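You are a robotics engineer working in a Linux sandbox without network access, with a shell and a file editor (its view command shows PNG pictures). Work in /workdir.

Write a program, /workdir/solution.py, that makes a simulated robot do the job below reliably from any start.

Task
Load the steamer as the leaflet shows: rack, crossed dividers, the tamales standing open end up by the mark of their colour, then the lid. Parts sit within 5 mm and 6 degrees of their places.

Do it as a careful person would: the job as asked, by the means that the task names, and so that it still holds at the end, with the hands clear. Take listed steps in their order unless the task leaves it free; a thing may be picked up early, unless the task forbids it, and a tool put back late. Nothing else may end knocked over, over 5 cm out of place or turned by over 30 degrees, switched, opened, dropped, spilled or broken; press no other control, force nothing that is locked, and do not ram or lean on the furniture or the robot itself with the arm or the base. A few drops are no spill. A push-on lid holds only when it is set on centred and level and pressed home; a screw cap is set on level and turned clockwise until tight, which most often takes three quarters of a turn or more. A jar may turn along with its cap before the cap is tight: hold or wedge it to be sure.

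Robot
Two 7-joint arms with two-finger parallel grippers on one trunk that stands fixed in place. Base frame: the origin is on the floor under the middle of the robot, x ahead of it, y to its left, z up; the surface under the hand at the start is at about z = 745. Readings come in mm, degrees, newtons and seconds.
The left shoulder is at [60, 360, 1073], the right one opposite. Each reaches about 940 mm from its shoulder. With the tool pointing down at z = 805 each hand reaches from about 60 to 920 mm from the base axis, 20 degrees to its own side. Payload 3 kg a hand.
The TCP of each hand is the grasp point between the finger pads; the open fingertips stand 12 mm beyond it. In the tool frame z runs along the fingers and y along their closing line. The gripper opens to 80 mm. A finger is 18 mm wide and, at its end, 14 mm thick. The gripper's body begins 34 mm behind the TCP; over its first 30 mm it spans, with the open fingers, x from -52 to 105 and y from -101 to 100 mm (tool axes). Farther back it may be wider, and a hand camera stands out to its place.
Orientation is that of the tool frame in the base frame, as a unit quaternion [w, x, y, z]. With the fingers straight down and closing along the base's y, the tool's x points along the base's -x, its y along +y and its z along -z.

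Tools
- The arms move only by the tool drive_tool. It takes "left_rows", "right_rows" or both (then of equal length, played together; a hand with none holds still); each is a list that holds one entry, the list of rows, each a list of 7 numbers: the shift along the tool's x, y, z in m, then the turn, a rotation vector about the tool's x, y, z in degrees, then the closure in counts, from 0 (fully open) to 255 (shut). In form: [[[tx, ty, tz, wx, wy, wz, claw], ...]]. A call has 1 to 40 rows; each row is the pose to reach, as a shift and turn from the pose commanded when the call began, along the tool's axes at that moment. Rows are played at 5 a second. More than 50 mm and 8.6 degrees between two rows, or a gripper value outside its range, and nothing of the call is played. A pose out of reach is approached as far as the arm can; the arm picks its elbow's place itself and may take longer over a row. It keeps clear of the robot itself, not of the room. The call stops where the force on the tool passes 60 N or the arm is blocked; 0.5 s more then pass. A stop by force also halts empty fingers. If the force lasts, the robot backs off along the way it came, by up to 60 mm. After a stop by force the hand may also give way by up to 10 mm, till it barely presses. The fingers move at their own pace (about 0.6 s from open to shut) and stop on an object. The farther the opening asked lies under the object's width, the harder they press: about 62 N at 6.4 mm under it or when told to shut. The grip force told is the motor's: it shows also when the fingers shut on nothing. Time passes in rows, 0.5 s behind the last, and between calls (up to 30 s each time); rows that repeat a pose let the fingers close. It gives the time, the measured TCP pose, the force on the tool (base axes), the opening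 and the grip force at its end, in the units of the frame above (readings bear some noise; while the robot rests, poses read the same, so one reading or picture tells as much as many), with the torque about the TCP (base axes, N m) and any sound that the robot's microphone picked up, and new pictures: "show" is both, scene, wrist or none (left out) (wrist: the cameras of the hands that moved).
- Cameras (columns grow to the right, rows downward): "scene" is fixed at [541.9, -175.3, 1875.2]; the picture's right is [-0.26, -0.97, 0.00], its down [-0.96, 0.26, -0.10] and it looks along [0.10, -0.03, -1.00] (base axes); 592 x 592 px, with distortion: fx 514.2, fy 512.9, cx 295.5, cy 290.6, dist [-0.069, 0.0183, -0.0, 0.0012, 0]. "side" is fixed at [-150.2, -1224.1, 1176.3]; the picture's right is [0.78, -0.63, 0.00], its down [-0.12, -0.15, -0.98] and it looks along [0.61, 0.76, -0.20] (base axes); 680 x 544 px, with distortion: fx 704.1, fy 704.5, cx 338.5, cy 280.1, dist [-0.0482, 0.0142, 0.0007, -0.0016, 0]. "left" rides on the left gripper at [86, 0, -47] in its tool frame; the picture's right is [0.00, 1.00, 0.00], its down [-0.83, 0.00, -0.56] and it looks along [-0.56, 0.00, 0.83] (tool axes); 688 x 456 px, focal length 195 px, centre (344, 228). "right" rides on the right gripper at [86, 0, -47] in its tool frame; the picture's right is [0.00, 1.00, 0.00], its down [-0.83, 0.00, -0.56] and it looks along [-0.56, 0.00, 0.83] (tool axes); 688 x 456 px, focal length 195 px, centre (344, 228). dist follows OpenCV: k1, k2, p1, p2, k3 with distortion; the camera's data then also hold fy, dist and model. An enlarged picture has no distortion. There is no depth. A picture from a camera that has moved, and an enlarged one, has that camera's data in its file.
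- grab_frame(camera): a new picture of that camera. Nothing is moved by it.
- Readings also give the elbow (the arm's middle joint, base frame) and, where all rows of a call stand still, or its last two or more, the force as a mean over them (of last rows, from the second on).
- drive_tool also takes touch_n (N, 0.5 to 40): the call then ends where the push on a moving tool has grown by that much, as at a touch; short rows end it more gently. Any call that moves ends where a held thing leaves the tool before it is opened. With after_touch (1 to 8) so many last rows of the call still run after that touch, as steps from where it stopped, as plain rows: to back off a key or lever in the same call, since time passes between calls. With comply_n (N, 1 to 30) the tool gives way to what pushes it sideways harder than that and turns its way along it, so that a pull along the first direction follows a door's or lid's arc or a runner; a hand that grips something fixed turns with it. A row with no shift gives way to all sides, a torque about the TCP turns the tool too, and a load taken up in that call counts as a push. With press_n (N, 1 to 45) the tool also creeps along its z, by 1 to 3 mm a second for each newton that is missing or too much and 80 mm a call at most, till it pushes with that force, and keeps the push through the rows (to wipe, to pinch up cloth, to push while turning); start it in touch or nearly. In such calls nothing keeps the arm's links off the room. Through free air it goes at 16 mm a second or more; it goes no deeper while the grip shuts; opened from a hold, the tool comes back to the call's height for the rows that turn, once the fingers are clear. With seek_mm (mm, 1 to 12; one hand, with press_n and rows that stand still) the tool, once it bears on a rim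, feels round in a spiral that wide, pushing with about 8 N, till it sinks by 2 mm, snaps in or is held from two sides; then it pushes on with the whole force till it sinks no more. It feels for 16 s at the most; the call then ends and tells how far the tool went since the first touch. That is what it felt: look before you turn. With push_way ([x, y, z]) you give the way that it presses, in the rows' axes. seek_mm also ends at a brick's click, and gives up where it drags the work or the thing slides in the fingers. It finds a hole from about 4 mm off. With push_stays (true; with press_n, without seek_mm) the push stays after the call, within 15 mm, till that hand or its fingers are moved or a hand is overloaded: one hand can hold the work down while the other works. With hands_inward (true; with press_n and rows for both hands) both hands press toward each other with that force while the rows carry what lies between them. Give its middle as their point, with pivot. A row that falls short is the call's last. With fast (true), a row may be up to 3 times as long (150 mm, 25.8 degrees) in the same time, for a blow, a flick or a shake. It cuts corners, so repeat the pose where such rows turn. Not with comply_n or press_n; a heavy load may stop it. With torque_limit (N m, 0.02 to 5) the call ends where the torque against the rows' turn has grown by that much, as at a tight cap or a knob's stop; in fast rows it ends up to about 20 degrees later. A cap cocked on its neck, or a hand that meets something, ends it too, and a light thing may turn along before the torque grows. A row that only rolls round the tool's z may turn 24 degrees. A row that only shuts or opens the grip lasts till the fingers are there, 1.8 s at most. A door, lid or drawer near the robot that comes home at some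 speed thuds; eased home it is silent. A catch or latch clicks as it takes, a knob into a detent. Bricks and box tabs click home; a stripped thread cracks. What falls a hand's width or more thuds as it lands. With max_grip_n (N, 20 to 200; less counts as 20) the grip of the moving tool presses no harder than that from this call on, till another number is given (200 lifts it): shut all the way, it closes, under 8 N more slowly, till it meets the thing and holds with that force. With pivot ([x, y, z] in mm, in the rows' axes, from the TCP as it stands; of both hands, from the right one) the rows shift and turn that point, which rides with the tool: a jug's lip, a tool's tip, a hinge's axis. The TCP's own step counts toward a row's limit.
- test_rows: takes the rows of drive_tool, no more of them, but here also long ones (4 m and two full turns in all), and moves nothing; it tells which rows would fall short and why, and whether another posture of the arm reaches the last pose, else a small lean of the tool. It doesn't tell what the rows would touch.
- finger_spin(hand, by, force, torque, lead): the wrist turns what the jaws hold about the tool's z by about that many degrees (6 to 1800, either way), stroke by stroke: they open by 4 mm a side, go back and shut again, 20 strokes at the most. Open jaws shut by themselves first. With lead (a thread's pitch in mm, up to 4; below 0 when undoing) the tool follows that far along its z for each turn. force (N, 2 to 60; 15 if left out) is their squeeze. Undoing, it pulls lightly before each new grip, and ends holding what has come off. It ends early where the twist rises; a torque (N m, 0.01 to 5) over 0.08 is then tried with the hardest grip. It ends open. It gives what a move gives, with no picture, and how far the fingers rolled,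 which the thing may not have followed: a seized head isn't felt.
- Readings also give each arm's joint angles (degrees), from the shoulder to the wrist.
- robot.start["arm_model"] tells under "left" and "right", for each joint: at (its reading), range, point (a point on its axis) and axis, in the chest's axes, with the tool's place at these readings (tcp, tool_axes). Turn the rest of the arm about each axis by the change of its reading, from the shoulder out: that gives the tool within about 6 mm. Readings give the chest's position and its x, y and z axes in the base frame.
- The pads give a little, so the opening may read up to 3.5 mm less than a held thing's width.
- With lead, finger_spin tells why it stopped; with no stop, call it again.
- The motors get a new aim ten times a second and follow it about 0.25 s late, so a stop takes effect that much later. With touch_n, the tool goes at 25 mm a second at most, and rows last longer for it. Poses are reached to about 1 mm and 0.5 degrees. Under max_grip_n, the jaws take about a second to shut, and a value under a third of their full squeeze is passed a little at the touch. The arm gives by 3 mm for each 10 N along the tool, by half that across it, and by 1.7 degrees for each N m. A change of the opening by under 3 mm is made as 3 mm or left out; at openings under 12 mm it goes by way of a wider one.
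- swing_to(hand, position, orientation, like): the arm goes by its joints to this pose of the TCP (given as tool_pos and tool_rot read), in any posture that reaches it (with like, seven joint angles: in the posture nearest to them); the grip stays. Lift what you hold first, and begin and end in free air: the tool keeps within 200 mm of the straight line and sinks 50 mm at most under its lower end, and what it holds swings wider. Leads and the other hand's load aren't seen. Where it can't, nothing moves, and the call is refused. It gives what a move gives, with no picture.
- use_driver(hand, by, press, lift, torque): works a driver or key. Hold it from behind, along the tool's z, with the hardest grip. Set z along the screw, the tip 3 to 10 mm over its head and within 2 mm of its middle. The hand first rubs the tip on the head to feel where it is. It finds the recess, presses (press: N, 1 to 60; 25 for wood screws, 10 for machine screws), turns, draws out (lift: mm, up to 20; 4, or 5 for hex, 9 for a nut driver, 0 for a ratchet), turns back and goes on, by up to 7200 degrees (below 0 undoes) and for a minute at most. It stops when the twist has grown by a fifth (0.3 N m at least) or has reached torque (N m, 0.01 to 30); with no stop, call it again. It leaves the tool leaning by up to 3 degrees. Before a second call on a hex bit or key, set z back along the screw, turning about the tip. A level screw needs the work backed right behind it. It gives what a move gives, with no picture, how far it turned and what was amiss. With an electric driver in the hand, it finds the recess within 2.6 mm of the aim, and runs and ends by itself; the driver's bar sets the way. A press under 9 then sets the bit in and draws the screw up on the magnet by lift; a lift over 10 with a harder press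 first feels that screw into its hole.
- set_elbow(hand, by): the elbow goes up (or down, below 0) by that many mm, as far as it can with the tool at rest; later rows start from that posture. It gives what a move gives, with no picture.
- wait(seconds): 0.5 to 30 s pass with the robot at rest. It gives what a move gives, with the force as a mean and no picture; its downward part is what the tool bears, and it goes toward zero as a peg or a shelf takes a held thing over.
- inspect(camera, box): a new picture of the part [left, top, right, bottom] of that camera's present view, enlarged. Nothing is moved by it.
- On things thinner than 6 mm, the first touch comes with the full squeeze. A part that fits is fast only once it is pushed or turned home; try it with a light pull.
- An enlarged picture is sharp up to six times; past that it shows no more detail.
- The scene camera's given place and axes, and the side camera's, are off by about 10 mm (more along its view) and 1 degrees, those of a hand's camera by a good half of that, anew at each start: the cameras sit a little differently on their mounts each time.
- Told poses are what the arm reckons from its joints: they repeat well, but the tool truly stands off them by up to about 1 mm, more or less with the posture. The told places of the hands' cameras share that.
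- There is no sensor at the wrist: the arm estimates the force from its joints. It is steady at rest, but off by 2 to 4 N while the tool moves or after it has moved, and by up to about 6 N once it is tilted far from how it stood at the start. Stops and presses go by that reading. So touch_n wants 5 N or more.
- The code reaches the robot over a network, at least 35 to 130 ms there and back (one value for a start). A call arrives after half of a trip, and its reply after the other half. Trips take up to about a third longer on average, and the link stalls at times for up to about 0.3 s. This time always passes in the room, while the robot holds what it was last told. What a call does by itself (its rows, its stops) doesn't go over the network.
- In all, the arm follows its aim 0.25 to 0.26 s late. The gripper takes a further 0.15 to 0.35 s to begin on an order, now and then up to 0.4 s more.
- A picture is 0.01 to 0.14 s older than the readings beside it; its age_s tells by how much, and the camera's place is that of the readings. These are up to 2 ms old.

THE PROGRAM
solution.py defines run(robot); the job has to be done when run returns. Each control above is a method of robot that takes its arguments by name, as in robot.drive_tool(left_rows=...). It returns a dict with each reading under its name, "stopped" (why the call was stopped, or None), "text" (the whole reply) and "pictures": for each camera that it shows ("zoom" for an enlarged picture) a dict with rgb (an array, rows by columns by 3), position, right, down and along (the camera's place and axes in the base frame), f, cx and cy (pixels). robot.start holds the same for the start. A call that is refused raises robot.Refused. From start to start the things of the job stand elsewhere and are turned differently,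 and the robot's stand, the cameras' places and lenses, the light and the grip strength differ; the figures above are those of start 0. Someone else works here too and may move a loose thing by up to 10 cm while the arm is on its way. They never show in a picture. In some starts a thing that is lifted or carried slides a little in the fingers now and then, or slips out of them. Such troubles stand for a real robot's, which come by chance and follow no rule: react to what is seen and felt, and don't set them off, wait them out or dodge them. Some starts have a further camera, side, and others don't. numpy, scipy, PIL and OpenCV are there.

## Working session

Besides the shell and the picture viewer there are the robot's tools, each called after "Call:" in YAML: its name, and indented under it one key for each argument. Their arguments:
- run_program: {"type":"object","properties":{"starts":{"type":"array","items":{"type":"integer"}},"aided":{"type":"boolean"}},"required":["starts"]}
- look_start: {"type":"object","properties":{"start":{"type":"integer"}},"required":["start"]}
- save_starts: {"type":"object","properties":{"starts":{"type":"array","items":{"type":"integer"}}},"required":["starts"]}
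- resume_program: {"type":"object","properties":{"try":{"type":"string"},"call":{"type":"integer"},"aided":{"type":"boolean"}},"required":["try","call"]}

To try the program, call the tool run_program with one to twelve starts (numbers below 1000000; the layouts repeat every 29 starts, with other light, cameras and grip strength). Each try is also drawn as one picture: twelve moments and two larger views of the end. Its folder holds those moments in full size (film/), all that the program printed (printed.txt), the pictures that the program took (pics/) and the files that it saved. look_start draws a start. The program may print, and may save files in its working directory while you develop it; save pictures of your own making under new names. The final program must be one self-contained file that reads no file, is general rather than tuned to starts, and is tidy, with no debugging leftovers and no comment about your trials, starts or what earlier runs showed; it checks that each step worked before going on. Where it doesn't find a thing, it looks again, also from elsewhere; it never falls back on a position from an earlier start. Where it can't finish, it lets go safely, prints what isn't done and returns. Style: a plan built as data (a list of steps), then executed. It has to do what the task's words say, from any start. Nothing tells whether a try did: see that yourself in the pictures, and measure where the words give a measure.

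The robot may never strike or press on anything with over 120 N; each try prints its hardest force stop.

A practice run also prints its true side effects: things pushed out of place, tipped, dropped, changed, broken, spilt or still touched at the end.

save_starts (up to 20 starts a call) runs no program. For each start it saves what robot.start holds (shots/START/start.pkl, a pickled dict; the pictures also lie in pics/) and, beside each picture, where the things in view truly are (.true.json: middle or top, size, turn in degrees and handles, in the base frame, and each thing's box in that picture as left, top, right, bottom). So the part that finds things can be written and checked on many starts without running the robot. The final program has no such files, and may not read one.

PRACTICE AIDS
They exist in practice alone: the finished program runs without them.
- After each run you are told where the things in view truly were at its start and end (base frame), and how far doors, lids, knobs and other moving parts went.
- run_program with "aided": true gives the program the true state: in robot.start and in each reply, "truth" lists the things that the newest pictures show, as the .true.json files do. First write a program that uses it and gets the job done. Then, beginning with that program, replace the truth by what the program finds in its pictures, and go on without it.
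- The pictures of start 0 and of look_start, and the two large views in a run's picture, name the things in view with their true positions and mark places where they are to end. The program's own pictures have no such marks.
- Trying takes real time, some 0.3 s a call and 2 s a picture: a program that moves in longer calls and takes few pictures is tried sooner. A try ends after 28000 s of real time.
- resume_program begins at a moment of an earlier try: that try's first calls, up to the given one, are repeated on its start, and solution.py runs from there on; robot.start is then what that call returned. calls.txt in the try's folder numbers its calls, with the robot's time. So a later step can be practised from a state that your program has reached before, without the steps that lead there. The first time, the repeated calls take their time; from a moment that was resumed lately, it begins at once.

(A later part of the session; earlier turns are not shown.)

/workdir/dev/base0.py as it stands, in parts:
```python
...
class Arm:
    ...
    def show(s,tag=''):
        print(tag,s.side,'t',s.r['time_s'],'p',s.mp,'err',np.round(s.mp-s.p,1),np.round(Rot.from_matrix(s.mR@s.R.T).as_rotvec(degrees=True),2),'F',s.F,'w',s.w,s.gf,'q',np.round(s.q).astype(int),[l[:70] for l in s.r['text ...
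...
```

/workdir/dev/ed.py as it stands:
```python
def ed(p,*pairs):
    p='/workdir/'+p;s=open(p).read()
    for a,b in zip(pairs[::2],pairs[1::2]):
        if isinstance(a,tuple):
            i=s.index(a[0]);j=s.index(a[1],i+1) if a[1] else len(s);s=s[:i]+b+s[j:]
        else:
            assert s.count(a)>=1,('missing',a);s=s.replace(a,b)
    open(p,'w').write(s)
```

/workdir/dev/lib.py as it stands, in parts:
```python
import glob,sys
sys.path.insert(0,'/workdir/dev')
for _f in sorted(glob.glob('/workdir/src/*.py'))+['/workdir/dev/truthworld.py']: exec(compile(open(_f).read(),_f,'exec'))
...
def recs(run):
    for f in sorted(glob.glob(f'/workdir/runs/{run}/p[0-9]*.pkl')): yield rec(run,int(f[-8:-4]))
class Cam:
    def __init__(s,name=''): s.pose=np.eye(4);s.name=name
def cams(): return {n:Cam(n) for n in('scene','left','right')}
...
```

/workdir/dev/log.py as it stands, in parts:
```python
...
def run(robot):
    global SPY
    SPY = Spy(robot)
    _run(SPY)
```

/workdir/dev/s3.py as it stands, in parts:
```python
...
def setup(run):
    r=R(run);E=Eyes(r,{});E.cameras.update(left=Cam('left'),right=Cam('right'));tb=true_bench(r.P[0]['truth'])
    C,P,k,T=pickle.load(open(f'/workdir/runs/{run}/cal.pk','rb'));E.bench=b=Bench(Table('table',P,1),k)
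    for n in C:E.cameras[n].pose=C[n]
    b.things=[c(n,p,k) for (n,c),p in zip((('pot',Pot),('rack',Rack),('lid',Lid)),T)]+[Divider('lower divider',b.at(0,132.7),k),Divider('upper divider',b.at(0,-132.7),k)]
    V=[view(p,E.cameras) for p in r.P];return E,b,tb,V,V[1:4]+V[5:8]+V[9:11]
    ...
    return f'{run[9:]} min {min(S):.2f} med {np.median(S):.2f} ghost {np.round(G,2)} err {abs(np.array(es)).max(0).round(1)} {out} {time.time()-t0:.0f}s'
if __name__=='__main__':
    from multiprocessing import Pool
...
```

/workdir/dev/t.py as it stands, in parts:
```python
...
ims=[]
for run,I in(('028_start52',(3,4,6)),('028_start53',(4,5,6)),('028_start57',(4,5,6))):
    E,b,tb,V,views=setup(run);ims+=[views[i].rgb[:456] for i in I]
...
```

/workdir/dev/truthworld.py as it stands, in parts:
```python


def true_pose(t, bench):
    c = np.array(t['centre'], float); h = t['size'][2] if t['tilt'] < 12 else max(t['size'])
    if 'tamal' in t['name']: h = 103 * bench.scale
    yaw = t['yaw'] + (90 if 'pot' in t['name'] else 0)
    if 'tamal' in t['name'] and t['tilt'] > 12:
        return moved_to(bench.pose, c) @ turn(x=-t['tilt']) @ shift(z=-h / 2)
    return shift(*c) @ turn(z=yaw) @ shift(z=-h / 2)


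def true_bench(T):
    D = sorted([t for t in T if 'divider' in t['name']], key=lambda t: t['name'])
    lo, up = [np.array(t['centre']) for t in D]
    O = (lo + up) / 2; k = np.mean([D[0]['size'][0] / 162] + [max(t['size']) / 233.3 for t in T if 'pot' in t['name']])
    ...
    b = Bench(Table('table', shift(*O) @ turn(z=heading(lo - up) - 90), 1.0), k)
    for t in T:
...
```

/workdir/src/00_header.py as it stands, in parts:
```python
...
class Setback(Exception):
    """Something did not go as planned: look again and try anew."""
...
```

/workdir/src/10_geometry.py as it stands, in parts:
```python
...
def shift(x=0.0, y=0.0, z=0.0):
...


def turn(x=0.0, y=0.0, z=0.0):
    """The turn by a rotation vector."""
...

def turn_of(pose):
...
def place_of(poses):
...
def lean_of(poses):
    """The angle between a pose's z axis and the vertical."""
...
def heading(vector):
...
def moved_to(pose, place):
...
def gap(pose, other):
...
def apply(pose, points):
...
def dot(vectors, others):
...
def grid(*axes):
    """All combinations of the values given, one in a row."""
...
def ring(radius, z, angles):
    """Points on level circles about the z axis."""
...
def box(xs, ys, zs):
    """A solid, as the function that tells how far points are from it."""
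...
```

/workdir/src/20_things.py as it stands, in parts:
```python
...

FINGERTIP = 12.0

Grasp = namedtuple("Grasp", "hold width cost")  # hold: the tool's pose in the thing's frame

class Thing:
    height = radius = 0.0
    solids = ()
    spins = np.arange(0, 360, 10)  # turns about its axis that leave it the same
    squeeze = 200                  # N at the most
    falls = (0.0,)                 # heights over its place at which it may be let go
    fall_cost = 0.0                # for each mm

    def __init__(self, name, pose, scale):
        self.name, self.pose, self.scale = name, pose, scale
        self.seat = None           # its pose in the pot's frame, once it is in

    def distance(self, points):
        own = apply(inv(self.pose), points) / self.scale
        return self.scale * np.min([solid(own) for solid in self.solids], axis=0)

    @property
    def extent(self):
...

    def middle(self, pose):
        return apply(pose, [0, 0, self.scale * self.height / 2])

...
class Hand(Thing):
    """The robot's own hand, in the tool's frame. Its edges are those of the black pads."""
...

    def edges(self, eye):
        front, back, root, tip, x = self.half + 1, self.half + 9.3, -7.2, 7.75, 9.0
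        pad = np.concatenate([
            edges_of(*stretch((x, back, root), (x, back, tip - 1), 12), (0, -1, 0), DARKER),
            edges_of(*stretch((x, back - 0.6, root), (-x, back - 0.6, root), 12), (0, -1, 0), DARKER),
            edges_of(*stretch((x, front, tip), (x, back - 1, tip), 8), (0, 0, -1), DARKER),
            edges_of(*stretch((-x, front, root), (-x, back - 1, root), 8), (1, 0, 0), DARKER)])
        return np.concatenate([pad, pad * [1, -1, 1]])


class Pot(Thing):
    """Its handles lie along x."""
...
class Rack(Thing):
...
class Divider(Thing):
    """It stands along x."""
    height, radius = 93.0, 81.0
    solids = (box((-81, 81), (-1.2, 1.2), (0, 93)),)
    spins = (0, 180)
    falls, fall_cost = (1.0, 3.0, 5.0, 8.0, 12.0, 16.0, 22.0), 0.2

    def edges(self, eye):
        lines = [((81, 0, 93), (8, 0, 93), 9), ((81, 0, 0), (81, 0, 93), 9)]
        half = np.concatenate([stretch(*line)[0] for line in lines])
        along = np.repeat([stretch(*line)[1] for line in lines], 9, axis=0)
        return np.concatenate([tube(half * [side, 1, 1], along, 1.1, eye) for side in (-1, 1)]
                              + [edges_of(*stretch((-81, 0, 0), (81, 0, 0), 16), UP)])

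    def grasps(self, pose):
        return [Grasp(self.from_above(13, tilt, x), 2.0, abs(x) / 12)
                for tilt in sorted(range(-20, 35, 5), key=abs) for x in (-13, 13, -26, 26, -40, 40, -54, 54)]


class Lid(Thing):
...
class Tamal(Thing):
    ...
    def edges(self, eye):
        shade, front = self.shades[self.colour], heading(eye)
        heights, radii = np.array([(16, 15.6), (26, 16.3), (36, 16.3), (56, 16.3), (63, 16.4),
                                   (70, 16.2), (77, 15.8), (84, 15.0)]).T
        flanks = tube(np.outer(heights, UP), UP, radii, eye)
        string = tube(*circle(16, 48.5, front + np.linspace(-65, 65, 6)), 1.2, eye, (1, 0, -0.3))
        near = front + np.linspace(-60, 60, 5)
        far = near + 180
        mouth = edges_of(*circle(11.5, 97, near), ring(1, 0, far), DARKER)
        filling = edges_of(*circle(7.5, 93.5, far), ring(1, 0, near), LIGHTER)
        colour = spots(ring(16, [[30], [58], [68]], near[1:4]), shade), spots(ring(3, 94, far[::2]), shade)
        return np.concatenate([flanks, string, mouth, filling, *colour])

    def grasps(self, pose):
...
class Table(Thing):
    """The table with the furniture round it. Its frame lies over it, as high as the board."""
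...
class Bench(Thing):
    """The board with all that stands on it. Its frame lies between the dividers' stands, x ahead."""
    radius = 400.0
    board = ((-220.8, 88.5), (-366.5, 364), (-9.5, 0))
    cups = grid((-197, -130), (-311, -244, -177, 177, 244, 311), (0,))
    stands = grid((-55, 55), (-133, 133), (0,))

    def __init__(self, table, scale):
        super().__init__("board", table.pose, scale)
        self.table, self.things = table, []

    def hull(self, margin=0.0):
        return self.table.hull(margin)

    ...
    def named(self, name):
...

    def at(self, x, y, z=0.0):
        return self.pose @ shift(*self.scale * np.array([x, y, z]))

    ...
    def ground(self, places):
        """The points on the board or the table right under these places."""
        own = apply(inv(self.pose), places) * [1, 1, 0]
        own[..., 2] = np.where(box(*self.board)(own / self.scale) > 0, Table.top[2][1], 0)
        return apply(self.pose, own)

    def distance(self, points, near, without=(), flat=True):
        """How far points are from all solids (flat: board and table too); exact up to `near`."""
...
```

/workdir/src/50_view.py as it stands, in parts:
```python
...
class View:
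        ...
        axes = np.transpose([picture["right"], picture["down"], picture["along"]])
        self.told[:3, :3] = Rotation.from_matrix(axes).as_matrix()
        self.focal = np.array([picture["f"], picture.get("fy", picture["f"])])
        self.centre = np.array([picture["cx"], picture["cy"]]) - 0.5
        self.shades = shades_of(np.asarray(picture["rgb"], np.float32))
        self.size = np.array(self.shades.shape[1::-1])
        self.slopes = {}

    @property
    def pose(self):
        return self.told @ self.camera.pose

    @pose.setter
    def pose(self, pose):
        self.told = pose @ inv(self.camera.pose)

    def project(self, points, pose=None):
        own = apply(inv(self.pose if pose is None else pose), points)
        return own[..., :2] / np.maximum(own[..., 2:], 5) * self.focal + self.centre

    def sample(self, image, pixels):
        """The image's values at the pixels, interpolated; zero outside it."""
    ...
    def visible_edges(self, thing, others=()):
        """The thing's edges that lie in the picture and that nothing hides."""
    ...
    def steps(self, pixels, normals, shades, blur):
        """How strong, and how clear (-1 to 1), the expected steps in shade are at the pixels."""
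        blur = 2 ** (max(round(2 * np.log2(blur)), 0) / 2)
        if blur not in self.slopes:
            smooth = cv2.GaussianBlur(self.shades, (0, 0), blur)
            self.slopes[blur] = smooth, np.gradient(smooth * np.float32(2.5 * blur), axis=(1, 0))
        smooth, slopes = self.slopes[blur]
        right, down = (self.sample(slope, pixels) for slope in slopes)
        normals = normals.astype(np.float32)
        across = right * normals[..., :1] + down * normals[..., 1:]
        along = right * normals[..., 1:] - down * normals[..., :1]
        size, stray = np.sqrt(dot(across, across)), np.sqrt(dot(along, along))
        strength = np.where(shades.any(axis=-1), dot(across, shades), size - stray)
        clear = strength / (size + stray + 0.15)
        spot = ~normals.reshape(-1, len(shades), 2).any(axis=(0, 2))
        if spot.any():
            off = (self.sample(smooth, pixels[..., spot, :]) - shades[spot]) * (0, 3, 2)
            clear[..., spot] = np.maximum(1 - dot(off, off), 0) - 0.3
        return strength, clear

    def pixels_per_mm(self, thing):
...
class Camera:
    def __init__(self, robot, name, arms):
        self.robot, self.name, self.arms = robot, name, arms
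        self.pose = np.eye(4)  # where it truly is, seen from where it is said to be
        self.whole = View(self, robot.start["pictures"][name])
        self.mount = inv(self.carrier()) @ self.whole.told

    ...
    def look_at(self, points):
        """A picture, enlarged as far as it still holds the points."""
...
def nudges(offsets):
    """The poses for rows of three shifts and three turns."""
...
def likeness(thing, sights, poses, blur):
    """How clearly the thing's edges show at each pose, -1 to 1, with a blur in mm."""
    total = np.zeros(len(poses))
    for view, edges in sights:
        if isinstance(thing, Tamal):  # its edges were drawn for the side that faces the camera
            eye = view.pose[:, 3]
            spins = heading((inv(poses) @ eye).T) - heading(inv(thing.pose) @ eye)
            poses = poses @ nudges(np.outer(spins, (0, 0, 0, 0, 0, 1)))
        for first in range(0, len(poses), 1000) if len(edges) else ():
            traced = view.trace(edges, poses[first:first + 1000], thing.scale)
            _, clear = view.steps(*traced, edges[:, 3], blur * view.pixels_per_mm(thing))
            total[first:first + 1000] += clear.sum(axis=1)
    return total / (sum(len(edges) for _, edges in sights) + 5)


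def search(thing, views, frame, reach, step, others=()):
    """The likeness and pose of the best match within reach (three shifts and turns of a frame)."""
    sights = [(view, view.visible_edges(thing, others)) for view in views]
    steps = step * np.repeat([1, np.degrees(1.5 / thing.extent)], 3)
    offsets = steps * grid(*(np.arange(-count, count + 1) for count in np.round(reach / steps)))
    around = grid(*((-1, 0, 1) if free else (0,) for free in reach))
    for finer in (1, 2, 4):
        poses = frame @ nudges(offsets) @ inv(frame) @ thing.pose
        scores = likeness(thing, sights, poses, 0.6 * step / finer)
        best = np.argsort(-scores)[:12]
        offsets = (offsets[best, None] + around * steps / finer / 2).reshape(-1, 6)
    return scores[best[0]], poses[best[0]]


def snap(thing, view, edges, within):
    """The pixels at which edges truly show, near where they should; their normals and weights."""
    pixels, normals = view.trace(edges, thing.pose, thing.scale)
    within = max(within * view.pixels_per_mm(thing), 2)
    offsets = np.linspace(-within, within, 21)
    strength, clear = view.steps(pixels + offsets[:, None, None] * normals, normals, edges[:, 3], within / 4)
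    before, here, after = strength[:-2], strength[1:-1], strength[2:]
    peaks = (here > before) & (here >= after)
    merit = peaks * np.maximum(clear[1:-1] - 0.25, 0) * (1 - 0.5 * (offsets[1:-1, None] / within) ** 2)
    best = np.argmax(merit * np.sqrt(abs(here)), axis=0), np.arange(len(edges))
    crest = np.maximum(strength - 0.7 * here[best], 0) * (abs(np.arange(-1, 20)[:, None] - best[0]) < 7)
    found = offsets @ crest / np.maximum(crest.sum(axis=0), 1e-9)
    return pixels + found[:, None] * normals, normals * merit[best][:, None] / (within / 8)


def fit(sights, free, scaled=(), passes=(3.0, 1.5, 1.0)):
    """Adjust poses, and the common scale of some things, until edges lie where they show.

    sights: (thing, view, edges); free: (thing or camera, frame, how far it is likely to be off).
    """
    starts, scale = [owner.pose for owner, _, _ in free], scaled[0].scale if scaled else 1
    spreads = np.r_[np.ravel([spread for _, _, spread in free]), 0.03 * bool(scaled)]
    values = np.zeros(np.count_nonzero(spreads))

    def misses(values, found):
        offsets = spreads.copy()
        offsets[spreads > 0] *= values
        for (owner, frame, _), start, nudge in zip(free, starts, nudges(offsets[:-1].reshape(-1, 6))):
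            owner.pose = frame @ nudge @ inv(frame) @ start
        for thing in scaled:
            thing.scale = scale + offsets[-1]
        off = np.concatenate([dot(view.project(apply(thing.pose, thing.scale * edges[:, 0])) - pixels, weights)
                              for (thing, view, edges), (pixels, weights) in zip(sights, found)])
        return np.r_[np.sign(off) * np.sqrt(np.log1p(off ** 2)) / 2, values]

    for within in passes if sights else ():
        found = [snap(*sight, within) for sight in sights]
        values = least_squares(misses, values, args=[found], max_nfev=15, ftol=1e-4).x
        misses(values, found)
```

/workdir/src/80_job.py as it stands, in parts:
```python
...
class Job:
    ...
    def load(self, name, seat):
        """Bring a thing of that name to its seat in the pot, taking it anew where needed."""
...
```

View /workdir/v/b1.png

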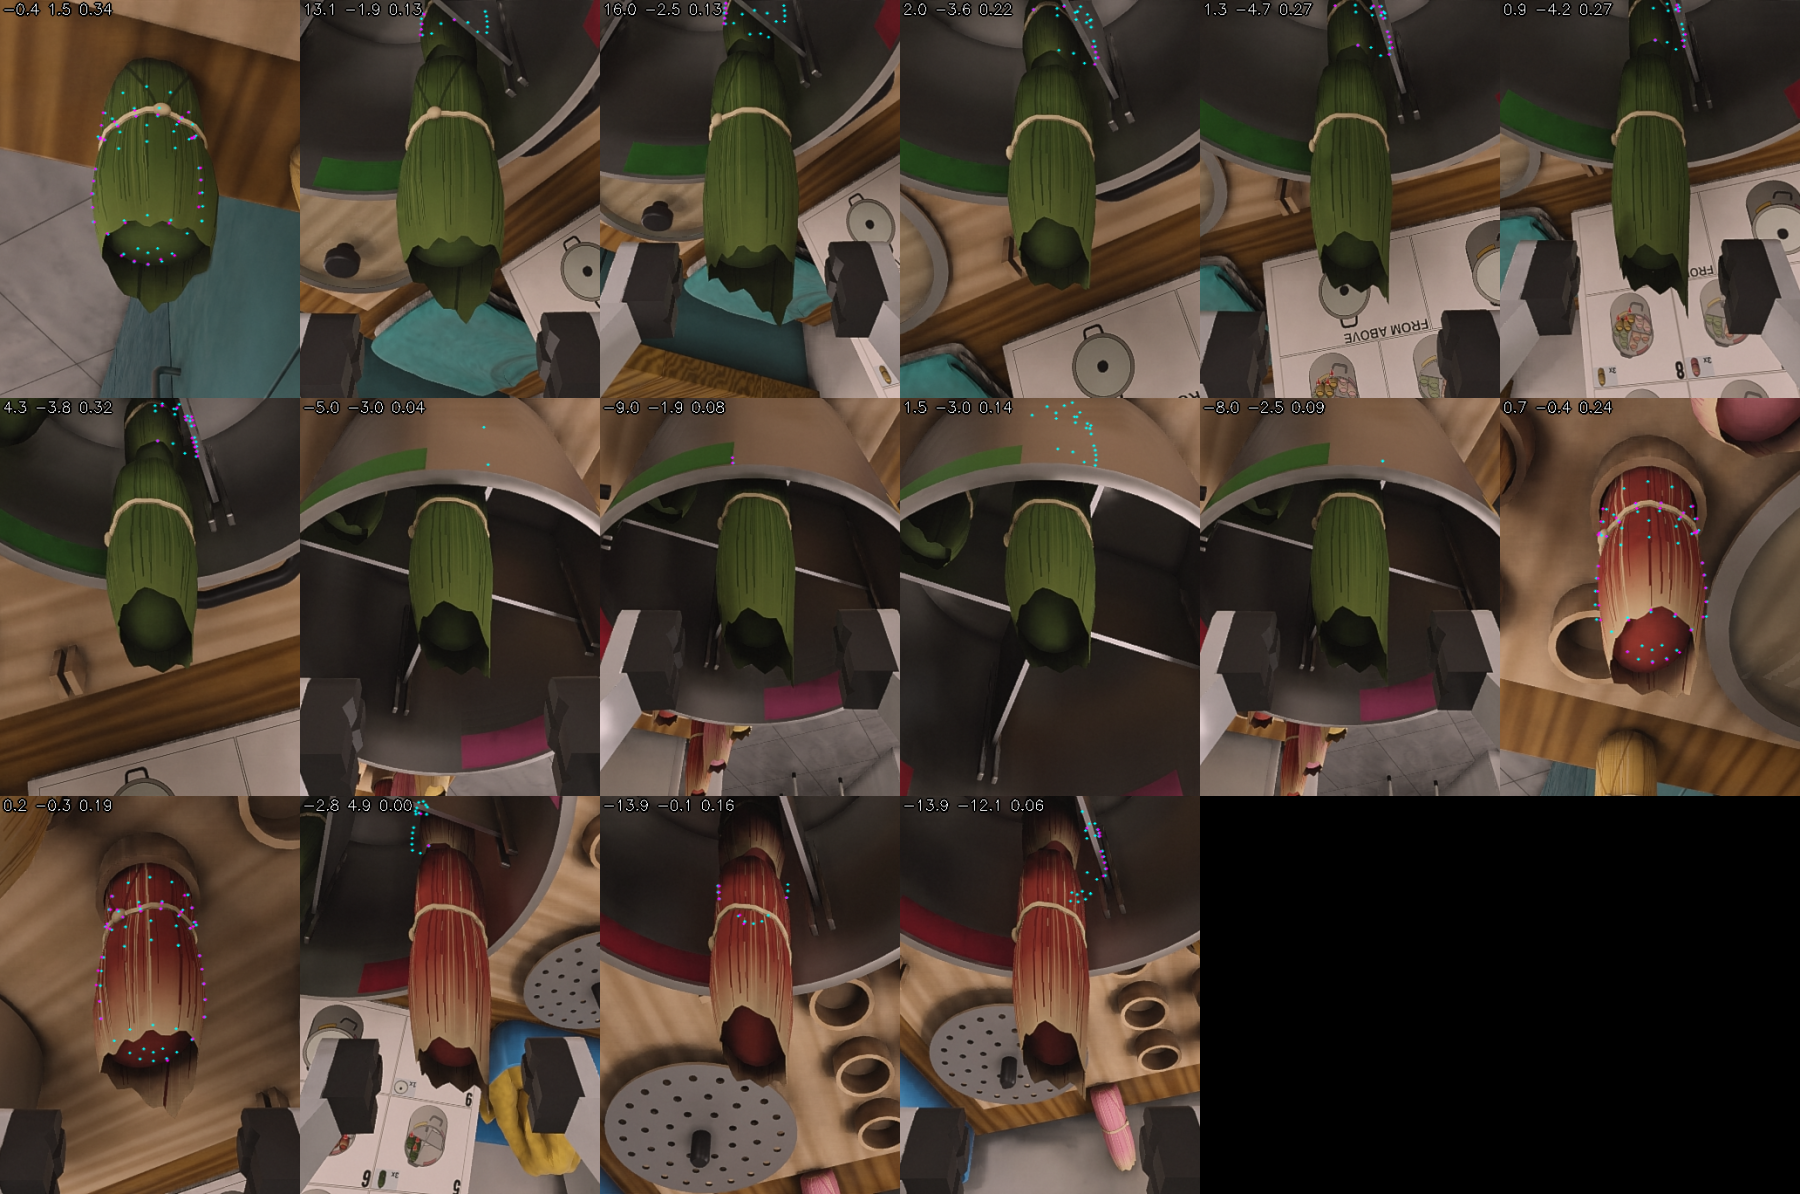

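View /workdir/v/b2.png

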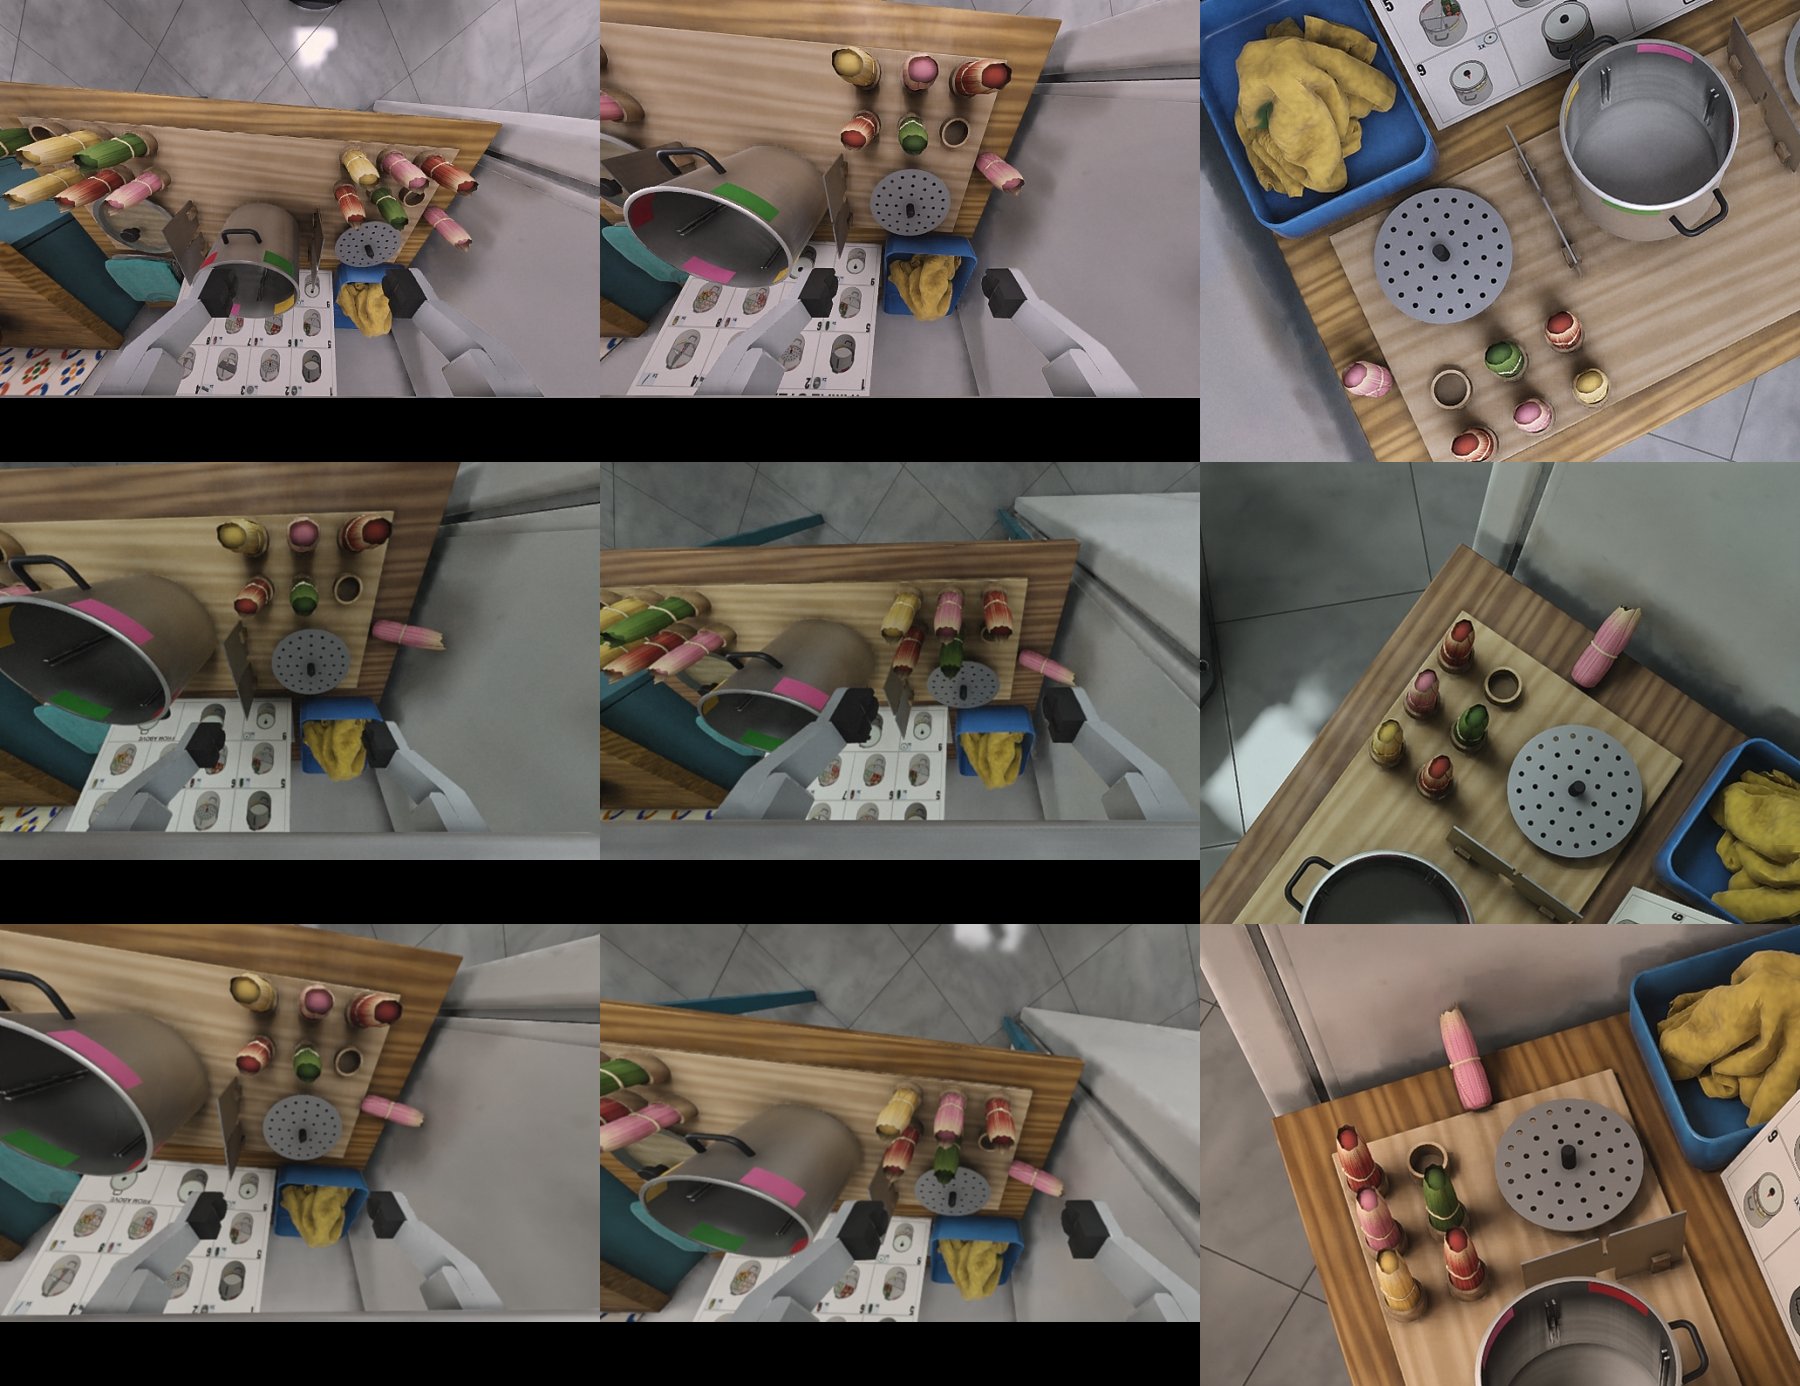

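```bash
cd /workdir; python3 - <<'E'
import sys;sys.path.insert(0,'dev')
from ed import ed
ed('src/20_things.py','''    squeeze = 200                  # N at the most
''','''    stretches = (np.eye(3),)       # ways in which it may be out of round
    roughness = 0.4                # how far its true edges stray from those given here
    least_likeness = 0.25          # in pictures, if it is really there
''','''        self.seat = None           # its pose in the pot's frame, once it is in
''','''        self.seat = None           # its pose in the pot's frame, once it is in
        self.stretch = np.eye(3)

    def play(self):
        """By what shifts and turns it is sought round the pose at which it is expected."""
        return 10, 10, 0, 0, 0, 0
''','''    def edges(self, eye):
        rim = tube''','''    def play(self):
        return 10, 10, 0, 0, 0, 6

    def edges(self, eye):
        rim = tube''','''    def edges(self, eye):
        lines = [((81''','''    def play(self):
        return 8, 4, 0, 0, 0, 2

    def edges(self, eye):
        lines = [((81''','''    spins = (0, 180)
''','''    spins, least_likeness = (0, 180), 0.15
''','''    squeeze = 20
''','''    stretches = [(turn(z=angle) @ np.diag([1.11, 0.92, 1, 1]) @ turn(z=-angle))[:3, :3]
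                 for angle in range(0, 180, 30)]
    roughness, least_likeness = 0.9, 0.17
''','''    def edges(self, eye):
        shade, front = self.shades[self.colour], heading(eye)
''','''    def play(self):
        return super().play() if lean_of(self.pose) < 4 else (9, 9, 9, 10, 10, 0)

    def edges(self, eye):
        eye = eye @ inv(self.stretch)
        shade, front = self.shades[self.colour], heading(eye)
''','''        return np.concatenate([flanks, string, mouth, filling, *colour])
''','''        edges = np.concatenate([flanks, string, mouth, filling, *colour])
        edges[:, :3] = edges[:, :3] @ self.stretch
        return edges
''','stands = grid((-55, 55), (-133, 133), (0,))','slots = {"lower divider": 132.7, "upper divider": -132.7}\n    stands = grid((-55, 55), list(slots.values()), (0,))',
'''        return apply(self.pose, own)

    def distance(self, points, near''','''        for rack in self.named("rack"):
            over = norm((places - place_of(rack.pose))[..., :2], axis=-1) < rack.scale * rack.radius
            own[..., 2] = np.where(over & (rack.seat is not None), self.scale * Pot.shelf, own[..., 2])
        return apply(self.pose, own)

    def distance(self, points, near''','The points on the board or the table right under','The points on the board, the table or the rack in the pot right under')
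ed('src/50_view.py',"- shades[spot]) * (0, 3, 2)","- self.camera.cast - shades[spot]) * (0, 2.5, 2)",
'''        self.whole = View''','''        self.cast = np.zeros(3)  # the shade in which it shows grey things
        self.whole = View''',"blur * view.pixels_per_mm(thing))","max(blur, thing.roughness) * view.pixels_per_mm(thing))",
'''        best = np.argsort(-scores)[:12]
''','''        best = np.argsort(0.015 * norm(offsets / np.maximum(reach, 1), axis=1) - scores)[:12]
''',
('def fit(sights',''),'''class Freedom:
    """How far the pose of a thing, camera or view may be off: three shifts and turns of a frame."""

    def __init__(self, owner, spread, frame=None):
        self.owner, self.spread, self.expected = owner, spread, owner.pose
        self.frame = owner.pose if frame is None else frame

    def offset(self):
        nudge = inv(self.frame) @ self.owner.pose @ inv(self.expected) @ self.frame
        return np.r_[place_of(nudge), turn_of(nudge)]

    def move(self, nudge):
        self.owner.pose = self.frame @ nudge @ inv(self.frame) @ self.expected


def fit(sights, freedoms, scaled=(), passes=(3.0, 1.5, 1.0)):
    """Adjust poses, and the common scale of some things, until edges lie where they show."""
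    scale = scaled[0].scale if scaled else 1
    spreads = np.r_[np.ravel([freedom.spread for freedom in freedoms]), 0.03 * bool(scaled)]
    loose = spreads > 0
    values = np.r_[np.ravel([freedom.offset() for freedom in freedoms]), 0][loose] / spreads[loose]

    def misses(values, found):
        offsets = spreads.copy()
        offsets[loose] *= values
        for freedom, nudge in zip(freedoms, nudges(offsets[:-1].reshape(-1, 6))):
            freedom.move(nudge)
        for thing in scaled:
            thing.scale = scale + offsets[-1]
        off = np.concatenate([dot(view.project(apply(thing.pose, thing.scale * edges[:, 0])) - pixels, weights)
                              for (thing, view, edges), (pixels, weights) in zip(sights, found)])
        return np.r_[np.sign(off) * np.sqrt(np.log1p(off ** 2)) / 2, values]

    for within in passes if sights else ():
        found = [snap(*sight, within) for sight in sights]
        values = least_squares(misses, values, args=[found], max_nfev=20, ftol=1e-4).x
        misses(values, found)
''',"within = max(within * view.pixels_per_mm(thing), 2)","within = max(max(within, 2.5 * thing.roughness) * view.pixels_per_mm(thing), 2)")
ed('dev/lib.py',"s.name=name","s.name=name;s.cast=np.zeros(3)")
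E
cat > src/60_eyes.py <<'E'


# ---------------------------------------------------------------------------
# Finding and measuring the things
# ---------------------------------------------------------------------------

def first(entry):
    return entry[0]


class Eyes:
    def __init__(self, robot, arms):
        self.arms = arms
        self.cameras = {name: Camera(robot, name, arms) for name in ("scene", *arms)}
        self.bench = self.overview = None
        self.pads = []  # sights of the finger pads, which tie the hands' cameras to the hands

    def sights(self, things, views):
        found = [(thing, view, view.visible_edges(thing, self.bench.things))
                 for thing in things for view in views]
        return [sight for sight in found if len(sight[2])]

    def look(self, arm, *things, margin=20):
        return [self.cameras[arm.side].look(*things, margin=margin)]

    def look_across(self, *things, margin=20):
        """Pictures by the hands that are parked."""
        return [self.cameras[side].look(*things, margin=margin)
                for side, arm in self.arms.items() if arm.parked]

    def look_down(self):
        halves = [grid((-280, 110), ys, (0, 100)) for ys in ((-20, 460), (-460, 20))]
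        return [self.cameras["scene"].look_at(apply(self.bench.pose, half)) for half in halves]

    # -- The table, the board and the cameras' true poses

    def find_table(self):
        """Find the table roughly, from above, anywhere within the arms' reach."""
        self.overview = self.cameras["scene"].look_at(grid((480, 1020), (-800, 550), [WORK_HEIGHT]))
        table = Table("table", shift(800, -100, WORK_HEIGHT + 10), 1.0)
        score, table.pose = search(table, [self.overview], table.pose, (160, 330, 0, 0, 0, 14), 10)
        if score < table.least_likeness:
            raise Setback("the table does not show")
        self.bench = Bench(table, 1.05)

    def find_board(self, views):
        """Find the table in a hand's pictures, and then the board, well within its edges."""
        bench, table = self.bench, self.bench.table
        _, table.pose = search(table, views, table.pose, (60, 60, 18, 0, 0, 3), 6)
        self.fit_table(views)
        self.align(self.overview, table, (60, 60, 30, 0, 0, 3), 6)
        found = []
        for scale in np.arange(0.93, 1.13, 0.015):
            board = Bench(table, scale)
            score, pose = search(board, [*views, self.overview], table.pose, (16, 24, 8, 0, 0, 1), 4)
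            corners = apply(inv(table.pose) @ pose, scale * grid(*board.board[:2], [-100]))
            found.append((score * (box(*table.top)(corners).max() < -12), scale, pose))
        _, bench.scale, bench.pose = max(found, key=first)

    def fit_table(self, views):
        table = self.bench.table
        fit(self.sights([table], views), [Freedom(table, (8, 8, 5, 0, 0, 1))], passes=(10, 6))

    def align(self, view, thing, reach, step):
        """Shift a camera so that it shows the thing where that is known to be."""
        score, pose = search(thing, [view], thing.pose, reach, step)
        if score < thing.least_likeness:
            raise Setback("the %s does not show" % thing.name)
        view.camera.pose = inv(view.told) @ thing.pose @ inv(pose) @ view.pose

    def find_pads(self, arm):
        view, = self.look(arm, Hand(arm.pose, arm.width), margin=14)
        hand = min(view.hands, key=lambda one: gap(one.pose, arm.pose))
        self.align(view, hand, (22, 22, 22, 0, 0, 0), 2)
        self.pads.append((hand, view, hand.edges(None)))

    def calibrate(self, views, passes):
        """Fit the cameras, the board, its scale and the things on it to all pictures at once."""
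        things = [self.bench, *self.bench.things]
        freedoms = [Freedom(camera, (6, 6, 12, 0.7, 0.7, 0.7)) for camera in self.cameras.values()]
        freedoms += [Freedom(thing, (5, 5, 5, 0, 0, 2)) for thing in things]
        fit(self.pads + self.sights(things, views), freedoms, things, passes)

    def balance(self, views):
        """Take each camera's colour cast from the pot's bare rim."""
        pot = self.bench.pot
        rim = apply(pot.pose, pot.scale * ring(84.5, 151, range(0, 360, 5)))
        for camera in self.cameras.values():
            shades = np.concatenate([view.sample(view.shades, view.project(rim))
                                     for view in views if view.camera is camera])
            camera.cast = np.median(shades[shades[:, 0] > 0], axis=0) - (0, 0.02, 0.09)

    def find_all(self, views):
        bench = self.bench
        for part in (Pot("pot", None, bench.scale), Rack("rack", None, bench.scale),
                     Lid("lid", None, bench.scale)):
            self.find(part, views)
        self.calibrate(views, (4, 2, 1.2))
        self.fit_table(views)
        self.balance(views)
        for name in bench.slots:
            self.find(Divider(name, None, bench.scale), views)
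        for colour in 3 * list(Pot.marks):
            self.find(Tamal(colour, None, bench.scale), views)

    # -- Things that may be anywhere

    def find(self, thing, views):
        """Look for a thing all over the table, and add it to the bench."""
        bench = self.bench
        if isinstance(thing, Divider):
            stand = bench.at(0, bench.slots[thing.name])
            guesses = [stand @ shift(along) for along in (0, -14, 14, -28, 28)]
        else:
            guesses = self.guesses(thing, views, [shift()], 4, 4)
        if isinstance(thing, Pot):
            guesses = [guess @ turn(z=yaw) for guess in guesses[:1] for yaw in range(0, 360, 12)]
        score = self.best_of(thing, views, guesses)
        if isinstance(thing, Tamal) and score < 0.33:
            leans = [shift(z=15 * np.sin(np.radians(lean))) @ turn(z=yaw) @ turn(y=lean)
                     for yaw, lean in grid(range(0, 360, 20), (20, 38, 55, 72, 90))]
            self.best_of(thing, views, [thing.pose, *self.guesses(thing, views, leans, 11, 8)])
            score = self.match(thing, views, thing.play())
        if score < thing.least_likeness:
            raise Setback("the %s does not show" % thing.name)
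        self.measure(thing, views)
        bench.things.append(thing)

    def guesses(self, thing, views, turns, step, count):
        """The likeliest poses of a thing that rests somewhere, turned in one of these ways."""
        bench = self.bench
        places = bench.ground(apply(bench.pose, grid(range(-275, 110, step), range(-440, 440, step), [0])))
        poses = (nudges(np.c_[places, 0 * places])[:, None] @ np.array(turns)).reshape(-1, 4, 4)
        middles = place_of(poses) + poses[:, :3, 2] * thing.scale * thing.height / 2
        for other in bench.things:
            vacant = other.distance(middles) > 10
            poses, middles = poses[vacant], middles[vacant]
        thing.pose = shift(*places.mean(axis=0))
        sights = [(view, thing.edges(place_of(view.pose) - places.mean(axis=0))) for view in views]
        scores = likeness(thing, sights, poses, 1.3 + 0.3 * step)
        guesses = []
        for _ in range(count):
            best = np.argmax(scores)
            scores[(gap(poses, poses[best]) < 20) & (norm(middles - middles[best], axis=1) < 20)] = -1
            guesses.append(poses[best])
        return guesses

    def best_of(self, thing, views, guesses):
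        found = []
        for thing.pose in guesses:
            found.append(search(thing, self.near(thing, views), thing.frame, thing.play(), 4, self.bench.things))
        _, thing.pose = max(found, key=first)
        return self.match(thing, views, thing.play())

    # -- Things whose poses are roughly known

    def near(self, thing, views):
        return [view for view in views if view.pixels_per_mm(thing) > 0.45]

    def match(self, thing, views, reach, frame=None):
        """Move a thing to where it matches the pictures best, within reach; tell its likeness."""
        frame = thing.frame if frame is None else frame
        found = [(*search(thing, self.near(thing, views), frame, reach, 2.5, self.bench.things), thing.stretch)
                 for thing.stretch in thing.stretches]
        score, thing.pose, thing.stretch = max(found, key=first)
        return score

    def locate(self, thing, views, reach=None, frame=None):
        """Make sure that a thing shows near its expected pose; tell how far that may be off."""
        reach = thing.play() if reach is None else reach
        freedom = Freedom(thing, np.divide(reach, 4) + (0.5, 0.5, 0.5, 0.2, 0.2, 0.2),
                          thing.frame if frame is None else frame)
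        if self.match(thing, views, reach, frame) < thing.least_likeness:
            thing.pose = freedom.expected
            raise Setback("the %s is not where it should be" % thing.name)
        return freedom

    def measure(self, thing, views, reach=None):
        freedom = self.locate(thing, views, reach)
        fit(self.sights([thing], views), [freedom])
        self.bench.follow_pot()

    def measure_held(self, arm, *around):
        """See how the held thing sits in the fingers, and where the things round it are."""
        thing = arm.held
        own, across = self.look(arm, thing, *around), self.look_across(thing, *around)
        freedoms = [self.locate(thing, own + across, thing.slip, arm.pose)]
        freedoms += [self.locate(other, own + across) for other in around]
        freedoms += [Freedom(view, (1.5, 1.5, 0, 0, 0, 0.1)) for view in across]
        fit(self.sights([thing, *around], own + across), freedoms)
        arm.hold = inv(thing.pose) @ arm.pose
        self.bench.follow_pot()
E
python3 - <<'E'
import sys;sys.path.insert(0,'/workdir/dev')
from ed import ed
ed('src/20_things.py','''    def middle(self, pose):''','''    @property
    def frame(self):
        """Its axes, at its middle."""
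        return moved_to(self.pose, self.middle(self.pose))

    def middle(self, pose):''','''    roughness = 0.4 ''','''    slip = (8, 0, 6, 0, 10, 0)     # by what shifts and turns of the tool it may give in the fingers
    roughness = 0.4 ''','spins, least_likeness = (0, 180), 0.15','spins, slip, least_likeness = (0, 180), (20, 0, 10, 0, 10, 0), 0.15',
'''    def at(self, x''','''    def follow_pot(self):
        for thing in self.things:
            if thing.seat is not None:
                thing.pose = self.pot.pose @ thing.seat

    def at(self, x''','FINGERTIP = 12.0\n','FINGERTIP = 12.0\nWORK_HEIGHT = 745.0\n')
E
cat > dev/s2.py <<'E'
from lib import *
class R:
    def __init__(s,run):
        s.P=list(recs(run));s.start=pickle.load(open(f'/workdir/shots/{int(run[9:])%29}/start.pkl','rb'))
    def inspect(s,camera,box): return {'pictures':{'zoom':s.P[0]}}
def err(t,b):
    o=min(b.named(t.name),key=lambda o:norm(o.middle(o.pose)-t.middle(t.pose)));return t.middle(t.pose)-o.middle(o.pose),o
def one(run):
    t0=time.time();r=R(run);E=Eyes(r,{});E.cameras.update(left=Cam('left'),right=Cam('right'));tb=true_bench(r.P[0]['truth']);out=[run[9:]]
    E.find_table();b=E.bench;V=[view(p,E.cameras) for p in r.P];views=[]
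    for i in (1,5):
        v=V[i+3];h=v.hands[i==1];E.align(v,h,(20,20,20,0,0,0),2);E.pads.append((h,v,h.edges(0)));views+=V[i:i+3]
        if i==1: E.find_board(views)
        E.calibrate(views+V[:1],(8,5,3))
    views+=V[9:11]
    try: E.find_all(views)
    except Setback as e: out.append(str(e))
    out.append('%.0fs'%(time.time()-t0));S=[];es=[]
    for t in b.things:
        e,o=err(t,tb);P=t.pose;sc=E.match(t,views,(1,1,0,0,0,0));t.pose=P
        if 'tamal' in t.name and lean_of(o.pose)<3 and lean_of(P)<3 and norm(e)<3: S.append(sc);es.append(e)
        elif 'tamal' in t.name or 'div' in t.name: out.append(f'{t.name[:3]} {sc:.2f} {e.round(1)} {lean_of(P):.0f}/{lean_of(o.pose):.0f}')
    out.append(f'min {min(S):.2f} med {np.median(S):.2f} err {np.mean(es,0).round(1)} {np.std(es,0).round(1)} cast {E.cameras["left"].cast[1:]}')
    for v in V[11:13]:
        f=Freedom(v,(3,3,0,0,0,.1));fit(E.sights([b.pot],[v]),[f]);out.append(str(f.offset()[:2].round(1)))
    pickle.dump(({k:(c.pose,c.cast) for k,c in E.cameras.items()},b.pose,b.scale,[t.pose for t in b.things]),open(f'/workdir/runs/{run}/cal.pk','wb'))
    return ' '.join(out)
RUNS=[d[-11:] for d in sorted(glob.glob('/workdir/runs/028*'))]
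if __name__=='__main__':
    from multiprocessing import Pool
    for r in Pool(2).imap(one,['028_start'+a for a in sys.argv[1:]] or RUNS): print(r,flush=True)
E
export OMP_NUM_THREADS=1;python3 dev/s2.py
```

```text
29 120s low 0.37 [-0.9 -0.8  3.6] 0/0 upp 0.38 [-1.2 -0.2  3.6] 0/0 gre 0.43 [2.3 1.2 2.5] 0/0 red 0.35 [-1.8 -1.3  3.3] 0/0 pin 0.38 [-0.2 -0.7  3.6] 0/0 yel 0.37 [-0.1 -0.3  3.7] 0/0 gre 0.42 [-0.3 -1.6  2.8] 0/0 red 0.34 [-0.3  0.2  3.6] 0/0 yel 0.36 [ 0.4 -0.3  3.7] 0/0 gre 0.41 [-1.7 -0.8  3.1] 0/0 red 0.33 [-1.2 -0.8  3.3] 0/0 pin 0.30 [-0.9 -0.7  3.3] 0/0 yel 0.36 [-1.  -0.9  3.2] 0/0 min 0.37 med 0.37 err [-2.5  0.   1.2] [0. 0. 0.] cast [0.22 0.17] [0. 0.] [-0.  0.]
30 158s low 0.36 [0.8 1.6 1.5] 0/0 upp 0.34 [1.3 2.8 1.5] 0/0 pin 0.30 [-0.7 -0.2  6.9] 36/53 min 0.25 med 0.35 err [0.4 0.7 1.4] [0.5 0.5 0.4] cast [-0.11  0.1 ] [0. 0.] [-0. -0.]
36 363s low 0.19 [15.3 -8.8  7.4] 0/0 upp 0.34 [-6.1 -8.3  7.4] 0/0 gre 0.34 [-6.2 -2.5  7. ] 0/0 red 0.24 [-0.8 -0.3  6.9] 0/0 yel 0.33 [-6.5 -4.1  2.9] 6/0 gre 0.29 [-3.4 -4.2  2.9] 3/0 pin 0.23 [-2.3 -0.6  6.8] 0/0 yel 0.30 [-6.  -3.7  7.1] 0/0 red 0.21 [-1.8 -4.4  1.4] 4/0 pin 0.23 [-0.2  0.6  6.9] 0/0 min 0.23 med 0.28 err [ 0.9 -0.4  0.1] [1.6 1.1 1.1] cast [-0.11  0.02] [0. 0.] [ 0. -0.]
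39 259s low 0.29 [3.8 1.6 1. ] 0/0 upp 0.26 [ 1.8 -1.7  1. ] 0/0 pin 0.26 [5.5 5.4 0.5] 23/35 min 0.19 med 0.28 err [-0.2  0.2  1.9] [1.  0.9 0.3] cast [-0.11  0.05] [-0.  0.] [-0.  0.]
Still running in the background as job /tmp/bash_jobs.1000/31cd2dd1d862 (pid 5491).
```

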